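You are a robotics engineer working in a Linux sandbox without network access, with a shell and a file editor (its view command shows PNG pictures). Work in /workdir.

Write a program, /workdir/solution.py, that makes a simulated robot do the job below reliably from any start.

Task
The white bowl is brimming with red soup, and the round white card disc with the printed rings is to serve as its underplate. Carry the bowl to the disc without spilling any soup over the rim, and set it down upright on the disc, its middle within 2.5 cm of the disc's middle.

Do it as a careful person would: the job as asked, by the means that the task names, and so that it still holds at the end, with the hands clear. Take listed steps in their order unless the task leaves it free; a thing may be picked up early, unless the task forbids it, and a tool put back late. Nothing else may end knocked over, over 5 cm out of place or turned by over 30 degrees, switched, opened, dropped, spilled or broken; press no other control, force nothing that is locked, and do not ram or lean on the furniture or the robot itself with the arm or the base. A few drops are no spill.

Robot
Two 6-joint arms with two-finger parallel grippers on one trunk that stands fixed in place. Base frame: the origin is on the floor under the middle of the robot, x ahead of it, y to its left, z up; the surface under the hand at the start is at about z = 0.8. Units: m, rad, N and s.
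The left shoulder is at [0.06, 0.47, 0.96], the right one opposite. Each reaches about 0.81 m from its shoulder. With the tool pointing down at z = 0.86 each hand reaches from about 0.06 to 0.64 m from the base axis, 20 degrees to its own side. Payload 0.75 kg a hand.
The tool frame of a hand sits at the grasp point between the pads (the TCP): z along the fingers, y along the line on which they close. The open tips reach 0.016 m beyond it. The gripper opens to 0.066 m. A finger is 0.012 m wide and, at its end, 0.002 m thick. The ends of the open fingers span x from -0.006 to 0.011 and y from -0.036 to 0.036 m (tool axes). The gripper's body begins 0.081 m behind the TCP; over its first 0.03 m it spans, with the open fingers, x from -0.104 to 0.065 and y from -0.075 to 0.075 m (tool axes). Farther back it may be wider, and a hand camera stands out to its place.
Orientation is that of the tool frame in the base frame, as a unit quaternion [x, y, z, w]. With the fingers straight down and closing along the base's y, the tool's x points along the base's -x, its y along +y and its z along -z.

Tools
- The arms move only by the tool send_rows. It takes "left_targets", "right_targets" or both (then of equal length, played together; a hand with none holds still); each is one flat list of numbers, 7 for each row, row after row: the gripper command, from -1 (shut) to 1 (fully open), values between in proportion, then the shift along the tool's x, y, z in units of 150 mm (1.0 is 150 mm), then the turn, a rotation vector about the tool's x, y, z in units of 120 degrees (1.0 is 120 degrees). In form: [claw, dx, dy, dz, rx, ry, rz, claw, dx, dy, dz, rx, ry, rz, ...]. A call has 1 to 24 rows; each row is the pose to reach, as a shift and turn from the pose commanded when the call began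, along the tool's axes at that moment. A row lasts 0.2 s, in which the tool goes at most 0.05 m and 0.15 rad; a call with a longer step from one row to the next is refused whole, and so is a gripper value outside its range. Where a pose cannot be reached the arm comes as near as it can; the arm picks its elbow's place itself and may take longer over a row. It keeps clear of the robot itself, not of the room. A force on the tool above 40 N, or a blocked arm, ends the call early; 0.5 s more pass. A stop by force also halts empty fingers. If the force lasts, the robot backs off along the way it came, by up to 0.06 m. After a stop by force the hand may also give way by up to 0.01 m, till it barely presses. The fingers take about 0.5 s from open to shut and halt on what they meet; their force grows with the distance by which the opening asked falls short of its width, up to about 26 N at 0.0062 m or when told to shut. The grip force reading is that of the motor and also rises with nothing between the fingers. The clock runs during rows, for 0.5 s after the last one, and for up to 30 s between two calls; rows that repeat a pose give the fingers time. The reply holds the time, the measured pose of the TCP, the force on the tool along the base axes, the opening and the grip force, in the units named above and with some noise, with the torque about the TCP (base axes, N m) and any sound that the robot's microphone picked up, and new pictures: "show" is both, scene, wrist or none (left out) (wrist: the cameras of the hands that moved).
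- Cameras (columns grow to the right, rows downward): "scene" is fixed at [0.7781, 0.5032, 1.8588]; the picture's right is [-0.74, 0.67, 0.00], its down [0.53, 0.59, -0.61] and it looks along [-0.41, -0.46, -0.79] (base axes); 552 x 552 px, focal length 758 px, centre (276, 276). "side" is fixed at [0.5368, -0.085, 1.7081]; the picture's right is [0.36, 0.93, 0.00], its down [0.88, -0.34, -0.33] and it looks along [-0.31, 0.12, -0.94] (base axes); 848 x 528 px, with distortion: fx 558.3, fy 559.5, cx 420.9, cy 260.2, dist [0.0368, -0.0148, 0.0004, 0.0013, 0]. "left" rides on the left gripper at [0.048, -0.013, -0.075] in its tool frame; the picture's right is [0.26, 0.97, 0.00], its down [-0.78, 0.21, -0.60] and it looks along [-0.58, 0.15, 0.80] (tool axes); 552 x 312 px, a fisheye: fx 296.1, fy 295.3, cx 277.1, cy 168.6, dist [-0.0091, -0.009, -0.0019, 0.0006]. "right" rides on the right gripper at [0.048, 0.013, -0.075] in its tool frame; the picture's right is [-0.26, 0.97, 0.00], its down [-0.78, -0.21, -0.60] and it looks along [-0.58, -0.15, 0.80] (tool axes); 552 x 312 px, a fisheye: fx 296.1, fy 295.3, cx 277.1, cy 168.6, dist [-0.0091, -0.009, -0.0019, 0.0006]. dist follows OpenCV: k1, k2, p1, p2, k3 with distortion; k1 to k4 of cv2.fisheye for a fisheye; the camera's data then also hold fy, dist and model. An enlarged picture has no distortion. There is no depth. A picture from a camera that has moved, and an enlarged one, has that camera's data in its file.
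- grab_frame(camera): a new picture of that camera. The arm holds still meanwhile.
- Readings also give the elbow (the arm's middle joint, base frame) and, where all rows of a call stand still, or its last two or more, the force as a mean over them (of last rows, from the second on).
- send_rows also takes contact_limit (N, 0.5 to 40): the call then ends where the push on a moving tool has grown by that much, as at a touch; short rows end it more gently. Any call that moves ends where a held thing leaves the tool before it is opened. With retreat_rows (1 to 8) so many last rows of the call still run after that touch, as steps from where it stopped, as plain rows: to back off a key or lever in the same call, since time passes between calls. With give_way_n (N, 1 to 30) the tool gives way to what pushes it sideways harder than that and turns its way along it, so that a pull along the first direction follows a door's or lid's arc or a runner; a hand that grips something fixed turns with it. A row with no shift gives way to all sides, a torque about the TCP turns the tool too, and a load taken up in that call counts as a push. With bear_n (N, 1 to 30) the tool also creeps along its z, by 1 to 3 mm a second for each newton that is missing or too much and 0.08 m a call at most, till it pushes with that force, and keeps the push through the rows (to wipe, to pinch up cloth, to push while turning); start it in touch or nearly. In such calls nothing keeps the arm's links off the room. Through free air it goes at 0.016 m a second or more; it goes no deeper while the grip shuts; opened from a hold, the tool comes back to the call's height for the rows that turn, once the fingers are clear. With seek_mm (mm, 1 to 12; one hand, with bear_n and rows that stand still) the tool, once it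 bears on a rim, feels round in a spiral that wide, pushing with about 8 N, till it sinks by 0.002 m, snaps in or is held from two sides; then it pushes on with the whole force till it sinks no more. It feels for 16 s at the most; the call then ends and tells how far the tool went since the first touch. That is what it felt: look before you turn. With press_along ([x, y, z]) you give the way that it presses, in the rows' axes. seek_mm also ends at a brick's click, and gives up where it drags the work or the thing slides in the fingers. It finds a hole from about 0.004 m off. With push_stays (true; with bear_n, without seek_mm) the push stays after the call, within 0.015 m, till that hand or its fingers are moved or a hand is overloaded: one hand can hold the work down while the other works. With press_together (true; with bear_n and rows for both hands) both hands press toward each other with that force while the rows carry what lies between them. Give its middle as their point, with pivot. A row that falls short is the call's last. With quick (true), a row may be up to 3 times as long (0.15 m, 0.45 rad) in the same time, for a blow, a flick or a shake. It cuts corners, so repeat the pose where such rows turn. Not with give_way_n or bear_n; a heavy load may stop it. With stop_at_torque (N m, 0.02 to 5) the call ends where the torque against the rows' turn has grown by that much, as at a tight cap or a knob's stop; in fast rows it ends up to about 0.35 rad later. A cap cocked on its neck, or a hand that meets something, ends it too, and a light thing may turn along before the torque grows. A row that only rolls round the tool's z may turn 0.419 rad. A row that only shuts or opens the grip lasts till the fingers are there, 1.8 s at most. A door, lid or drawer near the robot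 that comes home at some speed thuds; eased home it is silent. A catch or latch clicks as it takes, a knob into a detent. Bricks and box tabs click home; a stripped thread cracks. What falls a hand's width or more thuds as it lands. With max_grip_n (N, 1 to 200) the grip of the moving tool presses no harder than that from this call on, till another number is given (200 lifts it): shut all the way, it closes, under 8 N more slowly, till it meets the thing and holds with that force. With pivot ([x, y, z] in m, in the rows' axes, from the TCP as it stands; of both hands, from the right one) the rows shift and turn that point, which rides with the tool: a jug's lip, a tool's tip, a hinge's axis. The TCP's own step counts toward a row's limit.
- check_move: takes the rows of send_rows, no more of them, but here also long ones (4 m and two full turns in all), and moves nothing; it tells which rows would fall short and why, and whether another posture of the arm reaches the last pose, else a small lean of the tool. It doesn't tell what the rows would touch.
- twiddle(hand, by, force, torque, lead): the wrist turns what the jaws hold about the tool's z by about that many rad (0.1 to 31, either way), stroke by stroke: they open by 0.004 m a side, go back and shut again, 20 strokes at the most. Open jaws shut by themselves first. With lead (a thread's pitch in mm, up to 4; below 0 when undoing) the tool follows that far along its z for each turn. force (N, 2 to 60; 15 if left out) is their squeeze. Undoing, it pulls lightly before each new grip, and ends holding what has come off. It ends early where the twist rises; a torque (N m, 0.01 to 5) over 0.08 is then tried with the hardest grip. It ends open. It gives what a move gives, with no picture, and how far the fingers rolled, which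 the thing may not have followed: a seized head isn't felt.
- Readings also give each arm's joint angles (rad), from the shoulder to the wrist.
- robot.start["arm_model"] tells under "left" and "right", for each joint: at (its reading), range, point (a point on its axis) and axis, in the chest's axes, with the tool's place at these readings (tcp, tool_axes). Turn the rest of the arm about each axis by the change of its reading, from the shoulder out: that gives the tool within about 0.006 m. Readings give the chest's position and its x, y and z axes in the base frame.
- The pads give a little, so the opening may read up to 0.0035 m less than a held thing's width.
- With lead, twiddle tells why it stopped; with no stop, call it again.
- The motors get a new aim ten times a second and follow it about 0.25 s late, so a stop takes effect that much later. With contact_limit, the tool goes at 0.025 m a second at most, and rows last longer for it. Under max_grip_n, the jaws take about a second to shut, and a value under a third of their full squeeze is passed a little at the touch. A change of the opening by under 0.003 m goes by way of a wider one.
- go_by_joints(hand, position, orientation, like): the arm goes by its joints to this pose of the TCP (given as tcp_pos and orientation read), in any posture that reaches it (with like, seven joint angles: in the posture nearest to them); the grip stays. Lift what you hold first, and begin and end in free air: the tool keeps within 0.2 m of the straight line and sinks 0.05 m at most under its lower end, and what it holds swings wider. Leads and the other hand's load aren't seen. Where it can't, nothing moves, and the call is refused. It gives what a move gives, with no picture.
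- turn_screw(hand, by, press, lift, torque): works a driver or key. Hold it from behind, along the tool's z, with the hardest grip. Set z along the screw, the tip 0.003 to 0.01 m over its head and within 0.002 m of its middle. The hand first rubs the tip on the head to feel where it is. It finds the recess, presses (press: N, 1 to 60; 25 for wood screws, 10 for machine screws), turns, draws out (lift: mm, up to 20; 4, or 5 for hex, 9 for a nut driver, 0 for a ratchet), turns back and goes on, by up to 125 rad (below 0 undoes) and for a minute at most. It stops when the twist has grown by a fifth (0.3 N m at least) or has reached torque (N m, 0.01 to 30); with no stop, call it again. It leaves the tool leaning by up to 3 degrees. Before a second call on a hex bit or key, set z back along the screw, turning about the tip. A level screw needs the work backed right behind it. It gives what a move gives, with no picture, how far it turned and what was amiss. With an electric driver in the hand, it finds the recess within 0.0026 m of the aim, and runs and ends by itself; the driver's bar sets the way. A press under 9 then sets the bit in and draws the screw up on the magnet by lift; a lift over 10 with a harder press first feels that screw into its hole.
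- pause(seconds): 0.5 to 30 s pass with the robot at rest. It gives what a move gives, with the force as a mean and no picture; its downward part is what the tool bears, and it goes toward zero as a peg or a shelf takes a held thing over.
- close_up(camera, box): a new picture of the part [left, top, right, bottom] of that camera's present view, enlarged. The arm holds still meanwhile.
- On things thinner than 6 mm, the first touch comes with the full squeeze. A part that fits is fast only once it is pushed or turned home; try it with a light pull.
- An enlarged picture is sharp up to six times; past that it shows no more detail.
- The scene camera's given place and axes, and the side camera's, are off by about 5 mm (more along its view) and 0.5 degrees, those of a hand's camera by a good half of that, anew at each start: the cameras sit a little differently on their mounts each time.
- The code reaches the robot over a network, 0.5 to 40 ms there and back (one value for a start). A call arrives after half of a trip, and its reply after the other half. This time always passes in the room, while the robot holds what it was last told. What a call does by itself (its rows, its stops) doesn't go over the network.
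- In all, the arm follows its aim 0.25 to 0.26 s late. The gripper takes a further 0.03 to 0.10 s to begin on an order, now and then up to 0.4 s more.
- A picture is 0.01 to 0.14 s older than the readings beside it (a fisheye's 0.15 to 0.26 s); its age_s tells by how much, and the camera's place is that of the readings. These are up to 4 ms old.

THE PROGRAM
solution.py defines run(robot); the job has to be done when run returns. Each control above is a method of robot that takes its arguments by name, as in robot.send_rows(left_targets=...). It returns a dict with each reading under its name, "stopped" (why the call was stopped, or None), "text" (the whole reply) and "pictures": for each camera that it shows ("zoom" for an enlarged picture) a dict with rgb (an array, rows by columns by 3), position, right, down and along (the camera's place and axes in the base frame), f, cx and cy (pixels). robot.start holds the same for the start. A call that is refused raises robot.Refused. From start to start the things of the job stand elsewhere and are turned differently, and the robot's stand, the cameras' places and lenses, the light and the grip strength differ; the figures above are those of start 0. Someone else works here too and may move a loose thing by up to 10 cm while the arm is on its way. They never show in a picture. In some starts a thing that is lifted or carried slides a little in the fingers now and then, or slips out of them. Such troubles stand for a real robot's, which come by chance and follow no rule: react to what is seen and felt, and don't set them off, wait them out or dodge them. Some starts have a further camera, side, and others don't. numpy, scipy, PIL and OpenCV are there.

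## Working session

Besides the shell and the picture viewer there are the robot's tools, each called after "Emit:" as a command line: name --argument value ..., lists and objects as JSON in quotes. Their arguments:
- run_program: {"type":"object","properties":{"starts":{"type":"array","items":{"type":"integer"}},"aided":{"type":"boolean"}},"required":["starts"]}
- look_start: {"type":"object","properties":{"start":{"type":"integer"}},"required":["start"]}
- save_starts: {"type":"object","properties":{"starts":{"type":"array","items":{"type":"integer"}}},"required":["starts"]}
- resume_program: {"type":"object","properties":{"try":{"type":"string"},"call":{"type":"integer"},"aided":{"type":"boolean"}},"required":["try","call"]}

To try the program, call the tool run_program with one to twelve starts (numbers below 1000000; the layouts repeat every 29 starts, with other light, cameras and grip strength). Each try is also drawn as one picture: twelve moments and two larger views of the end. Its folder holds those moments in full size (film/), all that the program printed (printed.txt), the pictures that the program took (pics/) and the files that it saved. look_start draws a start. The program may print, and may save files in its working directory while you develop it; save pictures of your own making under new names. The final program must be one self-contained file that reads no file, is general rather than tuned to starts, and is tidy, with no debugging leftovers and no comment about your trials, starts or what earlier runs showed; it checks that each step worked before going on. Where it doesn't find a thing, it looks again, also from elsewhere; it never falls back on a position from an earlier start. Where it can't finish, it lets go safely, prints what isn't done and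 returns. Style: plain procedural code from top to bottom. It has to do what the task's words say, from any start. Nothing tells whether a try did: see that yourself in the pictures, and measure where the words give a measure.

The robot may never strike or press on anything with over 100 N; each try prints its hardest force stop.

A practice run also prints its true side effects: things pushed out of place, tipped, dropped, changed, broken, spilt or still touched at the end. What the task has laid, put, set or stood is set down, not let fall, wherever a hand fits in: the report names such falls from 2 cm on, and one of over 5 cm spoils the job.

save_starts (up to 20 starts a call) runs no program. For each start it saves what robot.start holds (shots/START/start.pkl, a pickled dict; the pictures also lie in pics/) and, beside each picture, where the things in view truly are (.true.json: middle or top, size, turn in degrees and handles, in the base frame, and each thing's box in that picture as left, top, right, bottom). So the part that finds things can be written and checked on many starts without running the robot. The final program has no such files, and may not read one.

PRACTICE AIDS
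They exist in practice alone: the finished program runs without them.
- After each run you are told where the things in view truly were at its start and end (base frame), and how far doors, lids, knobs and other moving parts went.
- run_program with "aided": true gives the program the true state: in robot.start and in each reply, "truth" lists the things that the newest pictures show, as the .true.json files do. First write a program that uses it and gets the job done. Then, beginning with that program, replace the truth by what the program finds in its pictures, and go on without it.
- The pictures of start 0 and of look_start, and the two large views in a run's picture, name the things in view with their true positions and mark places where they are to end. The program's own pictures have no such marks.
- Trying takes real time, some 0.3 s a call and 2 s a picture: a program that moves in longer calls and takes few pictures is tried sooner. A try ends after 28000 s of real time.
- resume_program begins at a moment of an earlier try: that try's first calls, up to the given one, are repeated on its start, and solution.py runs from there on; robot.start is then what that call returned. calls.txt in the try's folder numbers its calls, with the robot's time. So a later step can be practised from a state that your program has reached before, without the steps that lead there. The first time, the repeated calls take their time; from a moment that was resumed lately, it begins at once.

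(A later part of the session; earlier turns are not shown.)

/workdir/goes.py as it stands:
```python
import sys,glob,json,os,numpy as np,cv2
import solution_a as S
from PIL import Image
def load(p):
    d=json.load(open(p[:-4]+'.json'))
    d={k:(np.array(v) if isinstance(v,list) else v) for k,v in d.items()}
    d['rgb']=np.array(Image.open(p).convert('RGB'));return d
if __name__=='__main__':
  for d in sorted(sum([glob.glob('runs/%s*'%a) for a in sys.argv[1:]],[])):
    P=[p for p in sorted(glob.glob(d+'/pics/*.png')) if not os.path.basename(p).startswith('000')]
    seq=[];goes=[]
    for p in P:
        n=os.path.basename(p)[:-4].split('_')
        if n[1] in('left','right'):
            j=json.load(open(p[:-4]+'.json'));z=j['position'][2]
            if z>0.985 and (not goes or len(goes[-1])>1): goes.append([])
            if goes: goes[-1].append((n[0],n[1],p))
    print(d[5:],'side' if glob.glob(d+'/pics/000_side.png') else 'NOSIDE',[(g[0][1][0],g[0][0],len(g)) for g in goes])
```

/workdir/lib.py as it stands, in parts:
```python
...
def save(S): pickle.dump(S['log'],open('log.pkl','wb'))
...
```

Emit:
run_program --starts '[151,163,164,165,167,168,169,170,171,172,173,174]'

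```text
start 151: the program ran to its end; ended at 115 s after 94 calls; force stops 0; side effects: none; picture: runs/052_start151/film.png
truly, at the start (base frame, m): bead bowl middle [0.37, 0.014, 0.826], turned 68.0 degrees; braiding disc middle [0.5, 0.17, 0.801], turned -128.0 degrees; gift box lid middle [0.545, 0.355, 0.824], turned -86.0 degrees; gift box middle [0.545, 0.355, 0.815], turned -86.0 degrees; dip dish middle [0.655, 0.3, 0.815], turned -90.0 degrees; copper wire reel middle [0.64, 0.385, 0.81], turned -90.0 degrees; tweezers middle [0.712, 0.157, 0.803], turned -90.0 degrees; tweezer leg middle [0.723, 0.159, 0.803], turned to -0.0 degrees (shut 0.0, open 8.0); silver bangle middle [0.545, 0.53, 0.804], turned -90.0 degrees; spray bottle middle [0.305, 0.625, 0.935], turned 180.0 degrees
truly, at the end (base frame, m): bead bowl middle [0.504, 0.169, 0.827], turned 84.0 degrees; braiding disc middle [0.503, 0.168, 0.801], turned -128.0 degrees; spray bottle middle [0.305, 0.625, 0.935], turned 180.0 degrees; gift box lid middle [0.545, 0.355, 0.824], turned -86.0 degrees; sponge middle [0.415, 0.625, 0.816]; gift box middle [0.545, 0.355, 0.815], turned -86.0 degrees; steel bench block middle [0.545, -0.47, 0.81], turned -85.0 degrees; chasing hammer middle [0.273, -0.697, 0.812], turned 88.0 degrees; order card middle [0.385, -0.635, 0.8], turned -87.0 degrees; rubber stamp middle [0.54, -0.58, 0.839], turned -10.0 degrees; silver bangle middle [0.545, 0.53, 0.804], turned -90.0 degrees; resin pendant middle [0.613, 0.473, 0.803], turned -30.0 degrees; copper blank middle [0.615, -0.475, 0.801], turned -90.0 degrees; copper wire reel middle [0.64, 0.385, 0.81], turned -90.0 degrees; silver ring middle [0.615, 0.53, 0.803], turned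 -90.0 degrees
truly, parts that move: tweezer leg turns from 0 (shut) to 8 (open) degrees: -0 at the start, -0 to -0 on the way, -0 at the end; head pin bag zip turns from 0 (shut) to 80 (open) degrees: -0 at the start, -0 to -0 on the way, -0 at the end; amber bracelet first link turns from 0 (shut) to 100 (open) degrees: -0 at the start, -0 to -0 on the way, -0 at the end
The bowl stands on the disc, about 2 mm from its middle.

start 163: the program ran to its end; ended at 122 s after 94 calls; force stops 0; side effects: none; picture: runs/052_start163/film.png
truly, at the start (base frame, m): bead bowl middle [0.362, 0.019, 0.826], turned 113.0 degrees; braiding disc middle [0.557, 0.131, 0.801], turned -76.0 degrees; gift box lid middle [0.595, 0.355, 0.824], turned -86.0 degrees; gift box middle [0.595, 0.355, 0.815], turned -86.0 degrees; spray bottle trigger middle [0.392, 0.625, 1.025], turned to -0.0 degrees (shut 0.0, open 20.0); spray bottle middle [0.355, 0.625, 0.935], turned 180.0 degrees; dip dish middle [0.705, 0.3, 0.815], turned -90.0 degrees; copper wire reel middle [0.69, 0.385, 0.81], turned -90.0 degrees; resin pendant middle [0.663, 0.473, 0.803], turned -30.0 degrees; sponge middle [0.465, 0.625, 0.816]
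truly, at the end (base frame, m): bead bowl middle [0.56, 0.128, 0.827], turned 145.0 degrees; braiding disc middle [0.558, 0.13, 0.801], turned -76.0 degrees; spray bottle trigger middle [0.392, 0.625, 1.025], turned to -0.0 degrees (shut 0.0, open 20.0); spray bottle middle [0.355, 0.625, 0.935], turned 180.0 degrees; chasing hammer middle [0.323, -0.697, 0.812], turned 88.0 degrees; sponge middle [0.465, 0.625, 0.816]; order card middle [0.435, -0.635, 0.8], turned -87.0 degrees; gift box lid middle [0.595, 0.355, 0.824], turned -86.0 degrees; steel bench block middle [0.595, -0.47, 0.81], turned -85.0 degrees; gift box middle [0.595, 0.355, 0.815], turned -86.0 degrees; rubber stamp middle [0.59, -0.58, 0.839], turned -10.0 degrees; silver bangle middle [0.595, 0.53, 0.804], turned -90.0 degrees; measuring jug middle [0.385, 0.77, 0.872], turned 110.0 degrees; resin pendant middle [0.663, 0.473, 0.803], turned -30.0 degrees
truly, parts that move: spray bottle trigger turns from 0 (shut) to 20 (open) degrees: -0 at the start, -0 to -0 on the way, -0 at the end; tweezer leg turns from 0 (shut) to 8 (open) degrees: -0 at the start, -0 to -0 on the way, -0 at the end; head pin bag zip turns from 0 (shut) to 80 (open) degrees: -0 at the start, -0 to -0 on the way, -0 at the end
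The bowl stands on the disc, about 4 mm from its middle.

start 164: the program ran to its end; ended at 197 s after 163 calls; force stops 0; side effects: none; picture: runs/052_start164/film.png
truly, at the start (base frame, m): bead bowl middle [0.322, -0.203, 0.826], turned -87.0 degrees; braiding disc middle [0.502, 0.033, 0.801], turned -71.0 degrees; gift box lid middle [0.545, 0.305, 0.824], turned -86.0 degrees; gift box middle [0.545, 0.305, 0.815], turned -86.0 degrees; dip dish middle [0.655, 0.25, 0.815], turned -90.0 degrees; crimp tube packet middle [0.703, -0.018, 0.804], turned -90.0 degrees; tweezers middle [0.712, 0.107, 0.803], turned -90.0 degrees; tweezer leg middle [0.723, 0.109, 0.803], turned to -0.0 degrees (shut 0.0, open 8.0); copper wire reel middle [0.64, 0.335, 0.81], turned -90.0 degrees; head pin bag middle [0.731, 0.055, 0.803], turned -90.0 degrees; crimp bead packet middle [0.695, -0.096, 0.802], turned -90.0 degrees
truly, at the end (base frame, m): bead bowl middle [0.504, 0.031, 0.827], turned -64.0 degrees; braiding disc middle [0.506, 0.031, 0.801], turned -71.0 degrees; spray bottle middle [0.305, 0.575, 0.935], turned 180.0 degrees; gift box lid middle [0.545, 0.305, 0.824], turned -86.0 degrees; measuring jug middle [0.335, 0.72, 0.872], turned 110.0 degrees; steel bench block middle [0.545, -0.52, 0.81], turned -85.0 degrees; gift box middle [0.545, 0.305, 0.815], turned -86.0 degrees; chasing hammer middle [0.273, -0.747, 0.812], turned 88.0 degrees; order card middle [0.385, -0.685, 0.8], turned -87.0 degrees; rubber stamp middle [0.54, -0.63, 0.839], turned -10.0 degrees; silver ring middle [0.615, 0.48, 0.803], turned -90.0 degrees; copper blank middle [0.615, -0.525, 0.801], turned -90.0 degrees; copper wire reel middle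 [0.64, 0.335, 0.81], turned -90.0 degrees
truly, parts that move: tweezer leg turns from 0 (shut) to 8 (open) degrees: -0 at the start, -0 to -0 on the way, -0 at the end; eye pin bag zip turns from 0 (shut) to 80 (open) degrees: -0 at the start, -0 to -0 on the way, -0 at the end; dark bracelet last link turns from 0 (shut) to 100 (open) degrees: -0 at the start, -0 to -0 on the way, -0 at the end; head pin bag zip turns from 0 (shut) to 80 (open) degrees: -0 at the start, -0 to -0 on the way, -0 at the end
The bowl stands on the disc, about 2 mm from its middle.

start 165: the program ran to its end; ended at 205 s after 169 calls; force stops 0; side effects: none; picture: runs/052_start165/film.png
truly, at the start (base frame, m): bead bowl middle [0.354, -0.295, 0.826], turned 61.0 degrees; braiding disc middle [0.491, 0.047, 0.801], turned 92.0 degrees; gift box lid middle [0.545, 0.305, 0.824], turned -86.0 degrees
truly, at the end (base frame, m): bead bowl middle [0.492, 0.045, 0.827], turned 92.0 degrees; braiding disc middle [0.492, 0.046, 0.801], turned 92.0 degrees; spray bottle middle [0.305, 0.575, 0.935], turned 180.0 degrees; sponge middle [0.415, 0.575, 0.816]; gift box lid middle [0.545, 0.305, 0.824], turned -86.0 degrees; steel bench block middle [0.545, -0.52, 0.81], turned -85.0 degrees; gift box middle [0.545, 0.305, 0.815], turned -86.0 degrees; chasing hammer middle [0.273, -0.747, 0.812], turned 88.0 degrees; order card middle [0.385, -0.685, 0.8], turned -87.0 degrees; rubber stamp middle [0.54, -0.63, 0.839], turned -10.0 degrees; copper blank middle [0.615, -0.525, 0.801], turned -90.0 degrees; copper wire reel middle [0.64, 0.335, 0.81], turned -90.0 degrees
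truly, parts that move: spray bottle trigger turns from 0 (shut) to 20 (open) degrees: -0 at the start, -0 to -0 on the way, -0 at the end; eye pin bag zip turns from 0 (shut) to 80 (open) degrees: -0 at the start, -0 to -0 on the way, -0 at the end; dark bracelet last link turns from 0 (shut) to 100 (open) degrees: -0 at the start, -0 to -0 on the way, -0 at the end; tweezer leg turns from 0 (shut) to 8 (open) degrees: -0 at the start, -0 to -0 on the way, -0 at the end; head pin bag zip turns from 0 (shut) to 80 (open) degrees: -0 at the start, -0 to -0 on the way, -0 at the end
The bowl stands on the disc, about 1 mm from its middle.

start 167: the program ran to its end; ended at 193 s after 157 calls; force stops 0; side effects: none; picture: runs/052_start167/film.png
truly, at the start (base frame, m): bead bowl middle [0.486, -0.106, 0.826], turned 80.0 degrees; braiding disc middle [0.549, 0.052, 0.801], turned 150.0 degrees; gift box lid middle [0.595, 0.355, 0.824], turned -86.0 degrees; gift box middle [0.595, 0.355, 0.815], turned -86.0 degrees
truly, at the end (base frame, m): bead bowl middle [0.552, 0.05, 0.827], turned 106.0 degrees; braiding disc middle [0.55, 0.051, 0.801], turned 150.0 degrees; spray bottle middle [0.355, 0.625, 0.935], turned 180.0 degrees; chasing hammer middle [0.323, -0.697, 0.812], turned 88.0 degrees; sponge middle [0.465, 0.625, 0.816]; order card middle [0.435, -0.635, 0.8], turned -87.0 degrees; gift box lid middle [0.595, 0.355, 0.824], turned -86.0 degrees; steel bench block middle [0.595, -0.47, 0.81], turned -85.0 degrees; gift box middle [0.595, 0.355, 0.815], turned -86.0 degrees; measuring jug middle [0.385, 0.77, 0.872], turned 110.0 degrees; silver bangle middle [0.595, 0.53, 0.804], turned -90.0 degrees
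truly, parts that move: spray bottle trigger turns from 0 (shut) to 20 (open) degrees: -0 at the start, -0 to -0 on the way, -0 at the end; eye pin bag zip turns from 0 (shut) to 80 (open) degrees: -0 at the start, -0 to -0 on the way, -0 at the end; dark bracelet last link turns from 0 (shut) to 100 (open) degrees: -0 at the start, -0 to -0 on the way, -0 at the end; earring hook turns from 0 (shut) to 80 (open) degrees: 0 at the start, 0 to 0 on the way, 0 at the end; tweezer leg turns from 0 (shut) to 8 (open) degrees: -0 at the start, -0 to -0 on the way, -0 at the end
The bowl stands on the disc, about 3 mm from its middle.

start 168: the program ran to its end; ended at 276 s after 227 calls; force stops 0; side effects: none; picture: runs/052_start168/film.png
truly, at the start (base frame, m): bead bowl middle [0.519, -0.19, 0.826], turned 30.0 degrees; braiding disc middle [0.552, 0.047, 0.801], turned -83.0 degrees; gift box lid middle [0.595, 0.305, 0.824], turned -86.0 degrees; steel bench block middle [0.595, -0.52, 0.81], turned -85.0 degrees; gift box middle [0.595, 0.305, 0.815], turned -86.0 degrees; copper blank middle [0.665, -0.525, 0.801], turned -90.0 degrees; leather tag middle [0.712, -0.474, 0.801], turned -96.0 degrees; dip dish middle [0.705, 0.25, 0.815], turned -90.0 degrees; rubber stamp middle [0.59, -0.63, 0.839], turned -10.0 degrees
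truly, at the end (base frame, m): bead bowl middle [0.55, 0.052, 0.827], turned 63.0 degrees; braiding disc middle [0.553, 0.049, 0.801], turned -84.0 degrees; spray bottle middle [0.355, 0.575, 0.935], turned -180.0 degrees; sponge middle [0.465, 0.575, 0.816]; measuring jug middle [0.385, 0.72, 0.872], turned 110.0 degrees; chasing hammer middle [0.323, -0.747, 0.812], turned 88.0 degrees; gift box lid middle [0.595, 0.305, 0.824], turned -86.0 degrees; silver bangle middle [0.595, 0.48, 0.804], turned -90.0 degrees; steel bench block middle [0.595, -0.52, 0.81], turned -85.0 degrees; gift box middle [0.595, 0.305, 0.815], turned -86.0 degrees; order card middle [0.435, -0.685, 0.8], turned -87.0 degrees; rubber stamp middle [0.59, -0.63, 0.839], turned -10.0 degrees; resin pendant middle [0.663, 0.423, 0.803], turned -30.0 degrees
truly, parts that move: eye pin bag zip turns from 0 (shut) to 80 (open) degrees: -0 at the start, -0 to -0 on the way, -0 at the end; dark bracelet last link turns from 0 (shut) to 100 (open) degrees: -0 at the start, -0 to -0 on the way, -0 at the end; green bag zip turns from 0 (shut) to 80 (open) degrees: -0 at the start, -0 to -0 on the way, -0 at the end; earring hook turns from 0 (shut) to 80 (open) degrees: 0 at the start, 0 to 0 on the way, 0 at the end; dark bracelet tenth link turns from 0 (shut) to 100 (open) degrees: -0 at the start, -0 to -0 on the way, -0 at the end; tweezer leg turns from 0 (shut) to 8 (open) degrees: -0 at the start, -0 to -0 on the way, -0 at the end; head pin bag zip turns from 0 (shut) to 80 (open) degrees: -0 at the start, -0 to -0 on the way, -0 at the end
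The bowl stands on the disc, about 4 mm from its middle.

start 169: the program ran to its end; ended at 102 s after 83 calls; force stops 0; side effects: none; picture: runs/052_start169/film.png
truly, at the start (base frame, m): bead bowl middle [0.435, 0.026, 0.826], turned -68.0 degrees; braiding disc middle [0.546, 0.17, 0.801], turned 36.0 degrees; gift box lid middle [0.545, 0.405, 0.824], turned -86.0 degrees; gift box middle [0.545, 0.405, 0.815], turned -86.0 degrees; dip dish middle [0.655, 0.35, 0.815], turned -90.0 degrees; spray bottle trigger middle [0.342, 0.675, 1.025], turned to -0.0 degrees (shut 0.0, open 20.0); copper wire reel middle [0.64, 0.435, 0.81], turned -90.0 degrees; crimp bead packet middle [0.695, 0.004, 0.802], turned -90.0 degrees
truly, at the end (base frame, m): bead bowl middle [0.548, 0.169, 0.827], turned -45.0 degrees; braiding disc middle [0.55, 0.168, 0.801], turned 36.0 degrees; spray bottle trigger middle [0.342, 0.675, 1.025], turned to -0.0 degrees (shut 0.0, open 20.0); spray bottle middle [0.305, 0.675, 0.935], turned 180.0 degrees; chasing hammer middle [0.273, -0.647, 0.812], turned 88.0 degrees; gift box lid middle [0.545, 0.405, 0.824], turned -86.0 degrees; order card middle [0.385, -0.585, 0.8], turned -87.0 degrees; gift box middle [0.545, 0.405, 0.815], turned -86.0 degrees; rubber stamp middle [0.54, -0.53, 0.839], turned -10.0 degrees; steel bench block middle [0.545, -0.42, 0.81], turned -85.0 degrees; sponge middle [0.415, 0.675, 0.816]; silver bangle middle [0.545, 0.58, 0.804], turned -90.0 degrees; copper blank middle [0.615, -0.425, 0.801], turned -90.0 degrees; resin pendant middle [0.613, 0.523, 0.803], turned -30.0 degrees; copper wire reel middle [0.64, 0.435, 0.81], turned -90.0 degrees; dip dish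 middle [0.655, 0.35, 0.815], turned -90.0 degrees
truly, parts that move: spray bottle trigger turns from 0 (shut) to 20 (open) degrees: -0 at the start, -0 to -0 on the way, -0 at the end; tweezer leg turns from 0 (shut) to 8 (open) degrees: -0 at the start, -0 to -0 on the way, -0 at the end; dark bracelet last link turns from 0 (shut) to 100 (open) degrees: -0 at the start, -0 to -0 on the way, -0 at the end; eye pin bag zip turns from 0 (shut) to 80 (open) degrees: -0 at the start, -0 to -0 on the way, -0 at the end; head pin bag zip turns from 0 (shut) to 80 (open) degrees: -0 at the start, -0 to -0 on the way, -0 at the end; amber bracelet first link turns from 0 (shut) to 100 (open) degrees: -0 at the start, -0 to -0 on the way, -0 at the end
The bowl stands on the disc, about 2 mm from its middle.

start 170: the program ran to its end; ended at 202 s after 162 calls; force stops 0; side effects: none; picture: runs/052_start170/film.png
truly, at the start (base frame, m): bead bowl middle [0.362, -0.146, 0.826], turned 56.0 degrees; braiding disc middle [0.477, 0.107, 0.801], turned 50.0 degrees; gift box lid middle [0.545, 0.355, 0.824], turned -86.0 degrees; gift box middle [0.545, 0.355, 0.815], turned -86.0 degrees; crimp tube packet middle [0.703, 0.032, 0.804], turned -90.0 degrees; dip dish middle [0.655, 0.3, 0.815], turned -90.0 degrees; crimp bead packet middle [0.695, -0.046, 0.802], turned -90.0 degrees; head pin bag middle [0.731, 0.105, 0.803], turned -90.0 degrees; tweezers middle [0.712, 0.157, 0.803], turned -90.0 degrees; tweezer leg middle [0.723, 0.159, 0.803], turned to -0.0 degrees (shut 0.0, open 8.0)
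truly, at the end (base frame, m): bead bowl middle [0.476, 0.106, 0.827], turned 80.0 degrees; braiding disc middle [0.481, 0.104, 0.801], turned 50.0 degrees; spray bottle trigger middle [0.342, 0.625, 1.025], turned to -0.0 degrees (shut 0.0, open 20.0); spray bottle middle [0.305, 0.625, 0.935], turned 180.0 degrees; gift box lid middle [0.545, 0.355, 0.824], turned -86.0 degrees; sponge middle [0.415, 0.625, 0.816]; chasing hammer middle [0.273, -0.697, 0.812], turned 88.0 degrees; gift box middle [0.545, 0.355, 0.815], turned -86.0 degrees; steel bench block middle [0.545, -0.47, 0.81], turned -85.0 degrees; order card middle [0.385, -0.635, 0.8], turned -87.0 degrees; silver bangle middle [0.545, 0.53, 0.804], turned -90.0 degrees; rubber stamp middle [0.54, -0.58, 0.839], turned -10.0 degrees; measuring jug middle [0.335, 0.77, 0.872], turned 110.0 degrees; resin pendant middle [0.613, 0.473, 0.803], turned -30.0 degrees; copper blank middle [0.615, -0.475, 0.801], turned -90.0 degrees; silver ring middle [0.615, 0.53, 0.803], turned -90.0 degrees
truly, parts that move: tweezer leg turns from 0 (shut) to 8 (open) degrees: -0 at the start, -0 to -0 on the way, -0 at the end; spray bottle trigger turns from 0 (shut) to 20 (open) degrees: -0 at the start, -0 to -0 on the way, -0 at the end; eye pin bag zip turns from 0 (shut) to 80 (open) degrees: -0 at the start, -0 to -0 on the way, -0 at the end; dark bracelet last link turns from 0 (shut) to 100 (open) degrees: -0 at the start, -0 to -0 on the way, -0 at the end; head pin bag zip turns from 0 (shut) to 80 (open) degrees: -0 at the start, -0 to -0 on the way, -0 at the end
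The bowl stands on the disc, about 4 mm from its middle.

start 171: the program ran to its end; ended at 208 s after 177 calls; force stops 0; side effects: none; picture: runs/052_start171/film.png
truly, at the start (base frame, m): bead bowl middle [0.297, -0.178, 0.826], turned -27.0 degrees; braiding disc middle [0.446, 0.168, 0.801], turned 12.0 degrees; steel bench block middle [0.545, -0.42, 0.81], turned -85.0 degrees; crimp bead packet middle [0.695, 0.004, 0.802], turned -90.0 degrees
truly, at the end (base frame, m): bead bowl middle [0.451, 0.165, 0.827], turned 0.0 degrees; braiding disc middle [0.452, 0.164, 0.801], turned 13.0 degrees; spray bottle middle [0.305, 0.675, 0.935], turned 180.0 degrees; chasing hammer middle [0.273, -0.647, 0.812], turned 88.0 degrees; gift box lid middle [0.545, 0.405, 0.824], turned -86.0 degrees; order card middle [0.385, -0.585, 0.8], turned -87.0 degrees; gift box middle [0.545, 0.405, 0.815], turned -86.0 degrees; rubber stamp middle [0.54, -0.53, 0.839], turned -10.0 degrees; steel bench block middle [0.545, -0.42, 0.81], turned -85.0 degrees; sponge middle [0.415, 0.675, 0.816]; silver bangle middle [0.545, 0.58, 0.804], turned -90.0 degrees; resin pendant middle [0.613, 0.523, 0.803], turned -30.0 degrees; copper blank middle [0.615, -0.425, 0.801], turned -90.0 degrees; copper wire reel middle [0.64, 0.435, 0.81], turned -90.0 degrees; silver ring middle [0.615, 0.58, 0.803], turned -90.0 degrees; dip dish middle [0.655, 0.35, 0.815], turned -90.0 degrees
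truly, parts that move: spray bottle trigger turns from 0 (shut) to 20 (open) degrees: -0 at the start, -0 to -0 on the way, -0 at the end; eye pin bag zip turns from 0 (shut) to 80 (open) degrees: -0 at the start, -0 to -0 on the way, -0 at the end; dark bracelet last link turns from 0 (shut) to 100 (open) degrees: -0 at the start, -0 to -0 on the way, -0 at the end; tweezer leg turns from 0 (shut) to 8 (open) degrees: -0 at the start, -0 to -0 on the way, -0 at the end; head pin bag zip turns from 0 (shut) to 80 (open) degrees: -0 at the start, -0 to -0 on the way, -0 at the end
The bowl stands on the disc, about 7 mm from its middle.

start 172: the program ran to its end; ended at 202 s after 178 calls; force stops 0; side effects: none; picture: runs/052_start172/film.png
truly, at the start (base frame, m): bead bowl middle [0.334, -0.144, 0.826], turned -156.0 degrees; braiding disc middle [0.483, 0.045, 0.801], turned 130.0 degrees; gift box lid middle [0.545, 0.255, 0.824], turned -86.0 degrees; gift box middle [0.545, 0.255, 0.815], turned -86.0 degrees; dip dish middle [0.655, 0.2, 0.815], turned -90.0 degrees; copper wire reel middle [0.64, 0.285, 0.81], turned -90.0 degrees; head pin middle [0.713, 0.012, 0.803], turned -90.0 degrees; tweezers middle [0.712, 0.057, 0.803], turned -90.0 degrees; head pin middle [0.712, 0.002, 0.802], turned -90.0 degrees; head pin middle [0.715, 0.007, 0.803], turned -90.0 degrees; head pin middle [0.715, 0.004, 0.803], turned -90.0 degrees; crimp bead packet middle [0.695, -0.146, 0.802], turned -90.0 degrees; tweezer leg middle [0.723, 0.059, 0.803], turned to -0.0 degrees (shut 0.0, open 8.0); crimp tube packet middle [0.703, -0.068, 0.804], turned -90.0 degrees; eye pin bag middle [0.717, -0.208, 0.801], turned -90.0 degrees
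truly, at the end (base frame, m): bead bowl middle [0.486, 0.043, 0.827], turned -131.0 degrees; braiding disc middle [0.484, 0.044, 0.801], turned 130.0 degrees; sponge middle [0.415, 0.525, 0.816]; silver bangle middle [0.545, 0.43, 0.804], turned -90.0 degrees; gift box lid middle [0.545, 0.255, 0.824], turned -86.0 degrees; steel bench block middle [0.545, -0.57, 0.81], turned -85.0 degrees; gift box middle [0.545, 0.255, 0.815], turned -86.0 degrees; resin pendant middle [0.613, 0.373, 0.803], turned -30.0 degrees; silver ring middle [0.615, 0.43, 0.803], turned -90.0 degrees; chasing hammer middle [0.273, -0.797, 0.812], turned 88.0 degrees; order card middle [0.385, -0.735, 0.8], turned -87.0 degrees; copper wire reel middle [0.64, 0.285, 0.81], turned -90.0 degrees
truly, parts that move: tweezer leg turns from 0 (shut) to 8 (open) degrees: -0 at the start, -0 to -0 on the way, -0 at the end; dark bracelet last link turns from 0 (shut) to 100 (open) degrees: -0 at the start, -0 to -0 on the way, -0 at the end; head pin bag zip turns from 0 (shut) to 80 (open) degrees: -0 at the start, -0 to -0 on the way, -0 at the end
The bowl stands on the disc, about 2 mm from its middle.

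start 173: the program ran to its end; ended at 205 s after 166 calls; force stops 0; side effects: none; picture: runs/052_start173/film.png
truly, at the start (base frame, m): bead bowl middle [0.45, -0.068, 0.826], turned 19.0 degrees; braiding disc middle [0.502, 0.102, 0.801], turned 65.0 degrees; gift box lid middle [0.545, 0.305, 0.824], turned -86.0 degrees; gift box middle [0.545, 0.305, 0.815], turned -86.0 degrees; crimp bead packet middle [0.695, -0.096, 0.802], turned -90.0 degrees; dip dish middle [0.655, 0.25, 0.815], turned -90.0 degrees; spray bottle trigger middle [0.342, 0.575, 1.025], turned to -0.0 degrees (shut 0.0, open 20.0); crimp tube packet middle [0.703, -0.018, 0.804], turned -90.0 degrees; eye pin bag middle [0.718, -0.158, 0.801], turned -90.0 degrees; drop earring middle [0.72, -0.07, 0.806], turned -90.0 degrees; copper wire reel middle [0.64, 0.335, 0.81], turned -90.0 degrees; toggle bar middle [0.731, -0.101, 0.802], turned -90.0 degrees; spray bottle middle [0.305, 0.575, 0.935], turned -180.0 degrees
truly, at the end (base frame, m): bead bowl middle [0.502, 0.102, 0.827], turned 40.0 degrees; braiding disc middle [0.503, 0.101, 0.801], turned 65.0 degrees; spray bottle middle [0.305, 0.575, 0.935], turned -180.0 degrees; sponge middle [0.415, 0.575, 0.816]; gift box lid middle [0.545, 0.305, 0.824], turned -86.0 degrees; measuring jug middle [0.335, 0.72, 0.872], turned 110.0 degrees; silver bangle middle [0.545, 0.48, 0.804], turned -90.0 degrees; steel bench block middle [0.545, -0.52, 0.81], turned -85.0 degrees; gift box middle [0.545, 0.305, 0.815], turned -86.0 degrees; chasing hammer middle [0.273, -0.747, 0.812], turned 88.0 degrees; order card middle [0.385, -0.685, 0.8], turned -87.0 degrees; resin pendant middle [0.613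, 0.423, 0.803], turned -30.0 degrees; silver ring middle [0.615, 0.48, 0.803], turned -90.0 degrees; copper blank middle [0.615, -0.525, 0.801], turned -90.0 degrees; copper wire reel middle [0.64, 0.335, 0.81], turned -90.0 degrees
truly, parts that move: spray bottle trigger turns from 0 (shut) to 20 (open) degrees: -0 at the start, -0 to -0 on the way, -0 at the end; eye pin bag zip turns from 0 (shut) to 80 (open) degrees: -0 at the start, -0 to -0 on the way, -0 at the end; dark bracelet last link turns from 0 (shut) to 100 (open) degrees: -0 at the start, -0 to -0 on the way, -0 at the end; tweezer leg turns from 0 (shut) to 8 (open) degrees: -0 at the start, -0 to -0 on the way, -0 at the end; head pin bag zip turns from 0 (shut) to 80 (open) degrees: -0 at the start, -0 to -0 on the way, -0 at the end; amber bracelet first link turns from 0 (shut) to 100 (open) degrees: -0 at the start, -0 to -0 on the way, -0 at the end
The bowl stands on the disc, about 1 mm from its middle.

start 174: the program ran to its end; ended at 119 s after 93 calls; force stops 0; side effects: none; picture: runs/052_start174/film.png
truly, at the start (base frame, m): bead bowl middle [0.27, -0.028, 0.826], turned 170.0 degrees; braiding disc middle [0.518, 0.04, 0.801], turned 155.0 degrees; crimp bead packet middle [0.695, -0.046, 0.802], turned -90.0 degrees; eye pin bag middle [0.717, -0.108, 0.801], turned -90.0 degrees; crimp tube packet middle [0.703, 0.032, 0.804], turned -90.0 degrees; drop earring middle [0.72, -0.021, 0.806], turned -90.0 degrees; gift box lid middle [0.545, 0.355, 0.824], turned -86.0 degrees; toggle bar middle [0.731, -0.051, 0.802], turned -90.0 degrees
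truly, at the end (base frame, m): bead bowl middle [0.519, 0.041, 0.827], turned -164.0 degrees; braiding disc middle [0.521, 0.038, 0.801], turned 155.0 degrees; spray bottle middle [0.305, 0.625, 0.935], turned 180.0 degrees; gift box lid middle [0.545, 0.355, 0.824], turned -86.0 degrees; sponge middle [0.415, 0.625, 0.816]; chasing hammer middle [0.273, -0.697, 0.812], turned 88.0 degrees; steel bench block middle [0.545, -0.47, 0.81], turned -85.0 degrees; gift box middle [0.545, 0.355, 0.815], turned -86.0 degrees; order card middle [0.385, -0.635, 0.8], turned -87.0 degrees; rubber stamp middle [0.54, -0.58, 0.839], turned -10.0 degrees; silver bangle middle [0.545, 0.53, 0.804], turned -90.0 degrees; measuring jug middle [0.335, 0.77, 0.872], turned 110.0 degrees; resin pendant middle [0.613, 0.473, 0.803], turned -30.0 degrees; copper blank middle [0.615, -0.475, 0.801], turned -90.0 degrees; silver ring middle [0.615, 0.53, 0.803], turned -90.0 degrees; copper wire reel middle [0.64, 0.385, 0.81], turned -90.0 degrees
truly, parts that move: spray bottle trigger turns from 0 (shut) to 20 (open) degrees: -0 at the start, -0 to -0 on the way, -0 at the end; tweezer leg turns from 0 (shut) to 8 (open) degrees: -0 at the start, -0 to -0 on the way, -0 at the end; head pin bag zip turns from 0 (shut) to 80 (open) degrees: -0 at the start, -0 to -0 on the way, -0 at the end; dark bracelet last link turns from 0 (shut) to 100 (open) degrees: -0 at the start, -0 to -0 on the way, -0 at the end
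The bowl stands on the disc, about 3 mm from its middle.
```

```bash
cd /workdir && cmp solution.py final_f.py && cat ends.py && OMP_NUM_THREADS=1 python3 seat3.py 052_ | tr -d '\n' | sed 's/052_/\n/g' | cut -c1-260
```

```text
import sys,glob,numpy as np,solution as S
from goes import load
from PIL import Image,ImageDraw
D=sorted(sum([glob.glob('runs/%s*'%a) for a in sys.argv[1:]],[]))
W,H=370,330
im=Image.new('RGB',(4*W,((len(D)+3)//4)*H))
for i,d in enumerate(D):
    ps=sorted(glob.glob(d+'/pics/*_side.png')) or sorted(glob.glob(d+'/pics/*_scene.png'))
    P=load(ps[-1])
    X=np.linspace(0.2,0.68,H);Y=np.linspace(-0.29,0.25,W)
    pts=np.stack(np.broadcast_arrays(X[:,None],Y[None,:],0.8),-1)
    t=Image.fromarray(S.colours(P,pts).clip(0,255).astype(np.uint8));ImageDraw.Draw(t).text((4,4),d[5:],fill='blue')
    im.paste(t,(i%4*W,i//4*H))
im.save('v/ends.png')

start151    l009: 2 2 2 3 5 8 8 9 8 9 10 10 6 3 2 3 3
start163    l009: 1 1 4 7 6 7 10 7 9 7 3 2 -1 -3 -3 -3
start164    r008: 2 2 3 5 9 6 9 6 7 7 3 1 0 -0    l103: 1 1 2 2 3 4 7 5 8 8 7 3 2 2 1
start165    r009: -0 -3 -0 3 5 9 7 8 8 8 7 8 8 3 -1 -1 -1    l118: 0 -2 0 2 8 6 11 5 6 3 -1 -1 -0
start167    r009: 0 1 2 2 3 5 8 7 7 8 2 -0 -1 -1 -0    l101: -1 0 1 3 7 6 5 8 7 3 1 1 1
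start168    r009: 0 0 1 2 4 7 7 9 9 9 8 7 1 -1 -1 -1    l112: -0 0 1 1 4 6 3 10 2!7@160 2 1 1 1    l184: -1 -0 -0 1 1 1 3 6 6 9 8 2 1 1
start169    l009: 0 1 3 5 7 6 8 8 9 5 3 3 3 3
start170    r008: -1 -2 -1 0 5 6 5 8 7 6 1 -1 -2 -2    l099: 0 0 -0!5@122 -0 0 0 3 5 8 8 8 9 5 2 2 2
start171    r008: 2 2 3 7 7 8 8 7 7 6 2 2 2    l099: 1 2 2 4 5 7 9 9 9 7 7 8 5 4 4 4 4 5 5 5
start172    r008: 6 ? 0!7@035 3 9 7 8 8 7 7 10 7 4 4 4 -1 -1 -1 -1 -1 -1 -1 -1 -1    l123: 1 1 2 2 5 8 4 11 5 8 7 2 2 2
start173    r009: -1 -1 -1 2 2 6 6 6 3 1 -1 -2 -1    l092: 0 -2 -2 -1 1 2 4 8 8 9 5!4@151 7 5 4 3 0 -3 -2 -2
start174    l009: -0 0 2 3 4 7 6 9 8 8 8 8 9 0 -0 0
```

```bash
cd /workdir && python3 ends.py 052_ && python3 -c "
from PIL import Image
im=Image.open('v/ends.png');im.resize((1110,742)).save('v/ends_s.png')"
```

```text
(no output)
```

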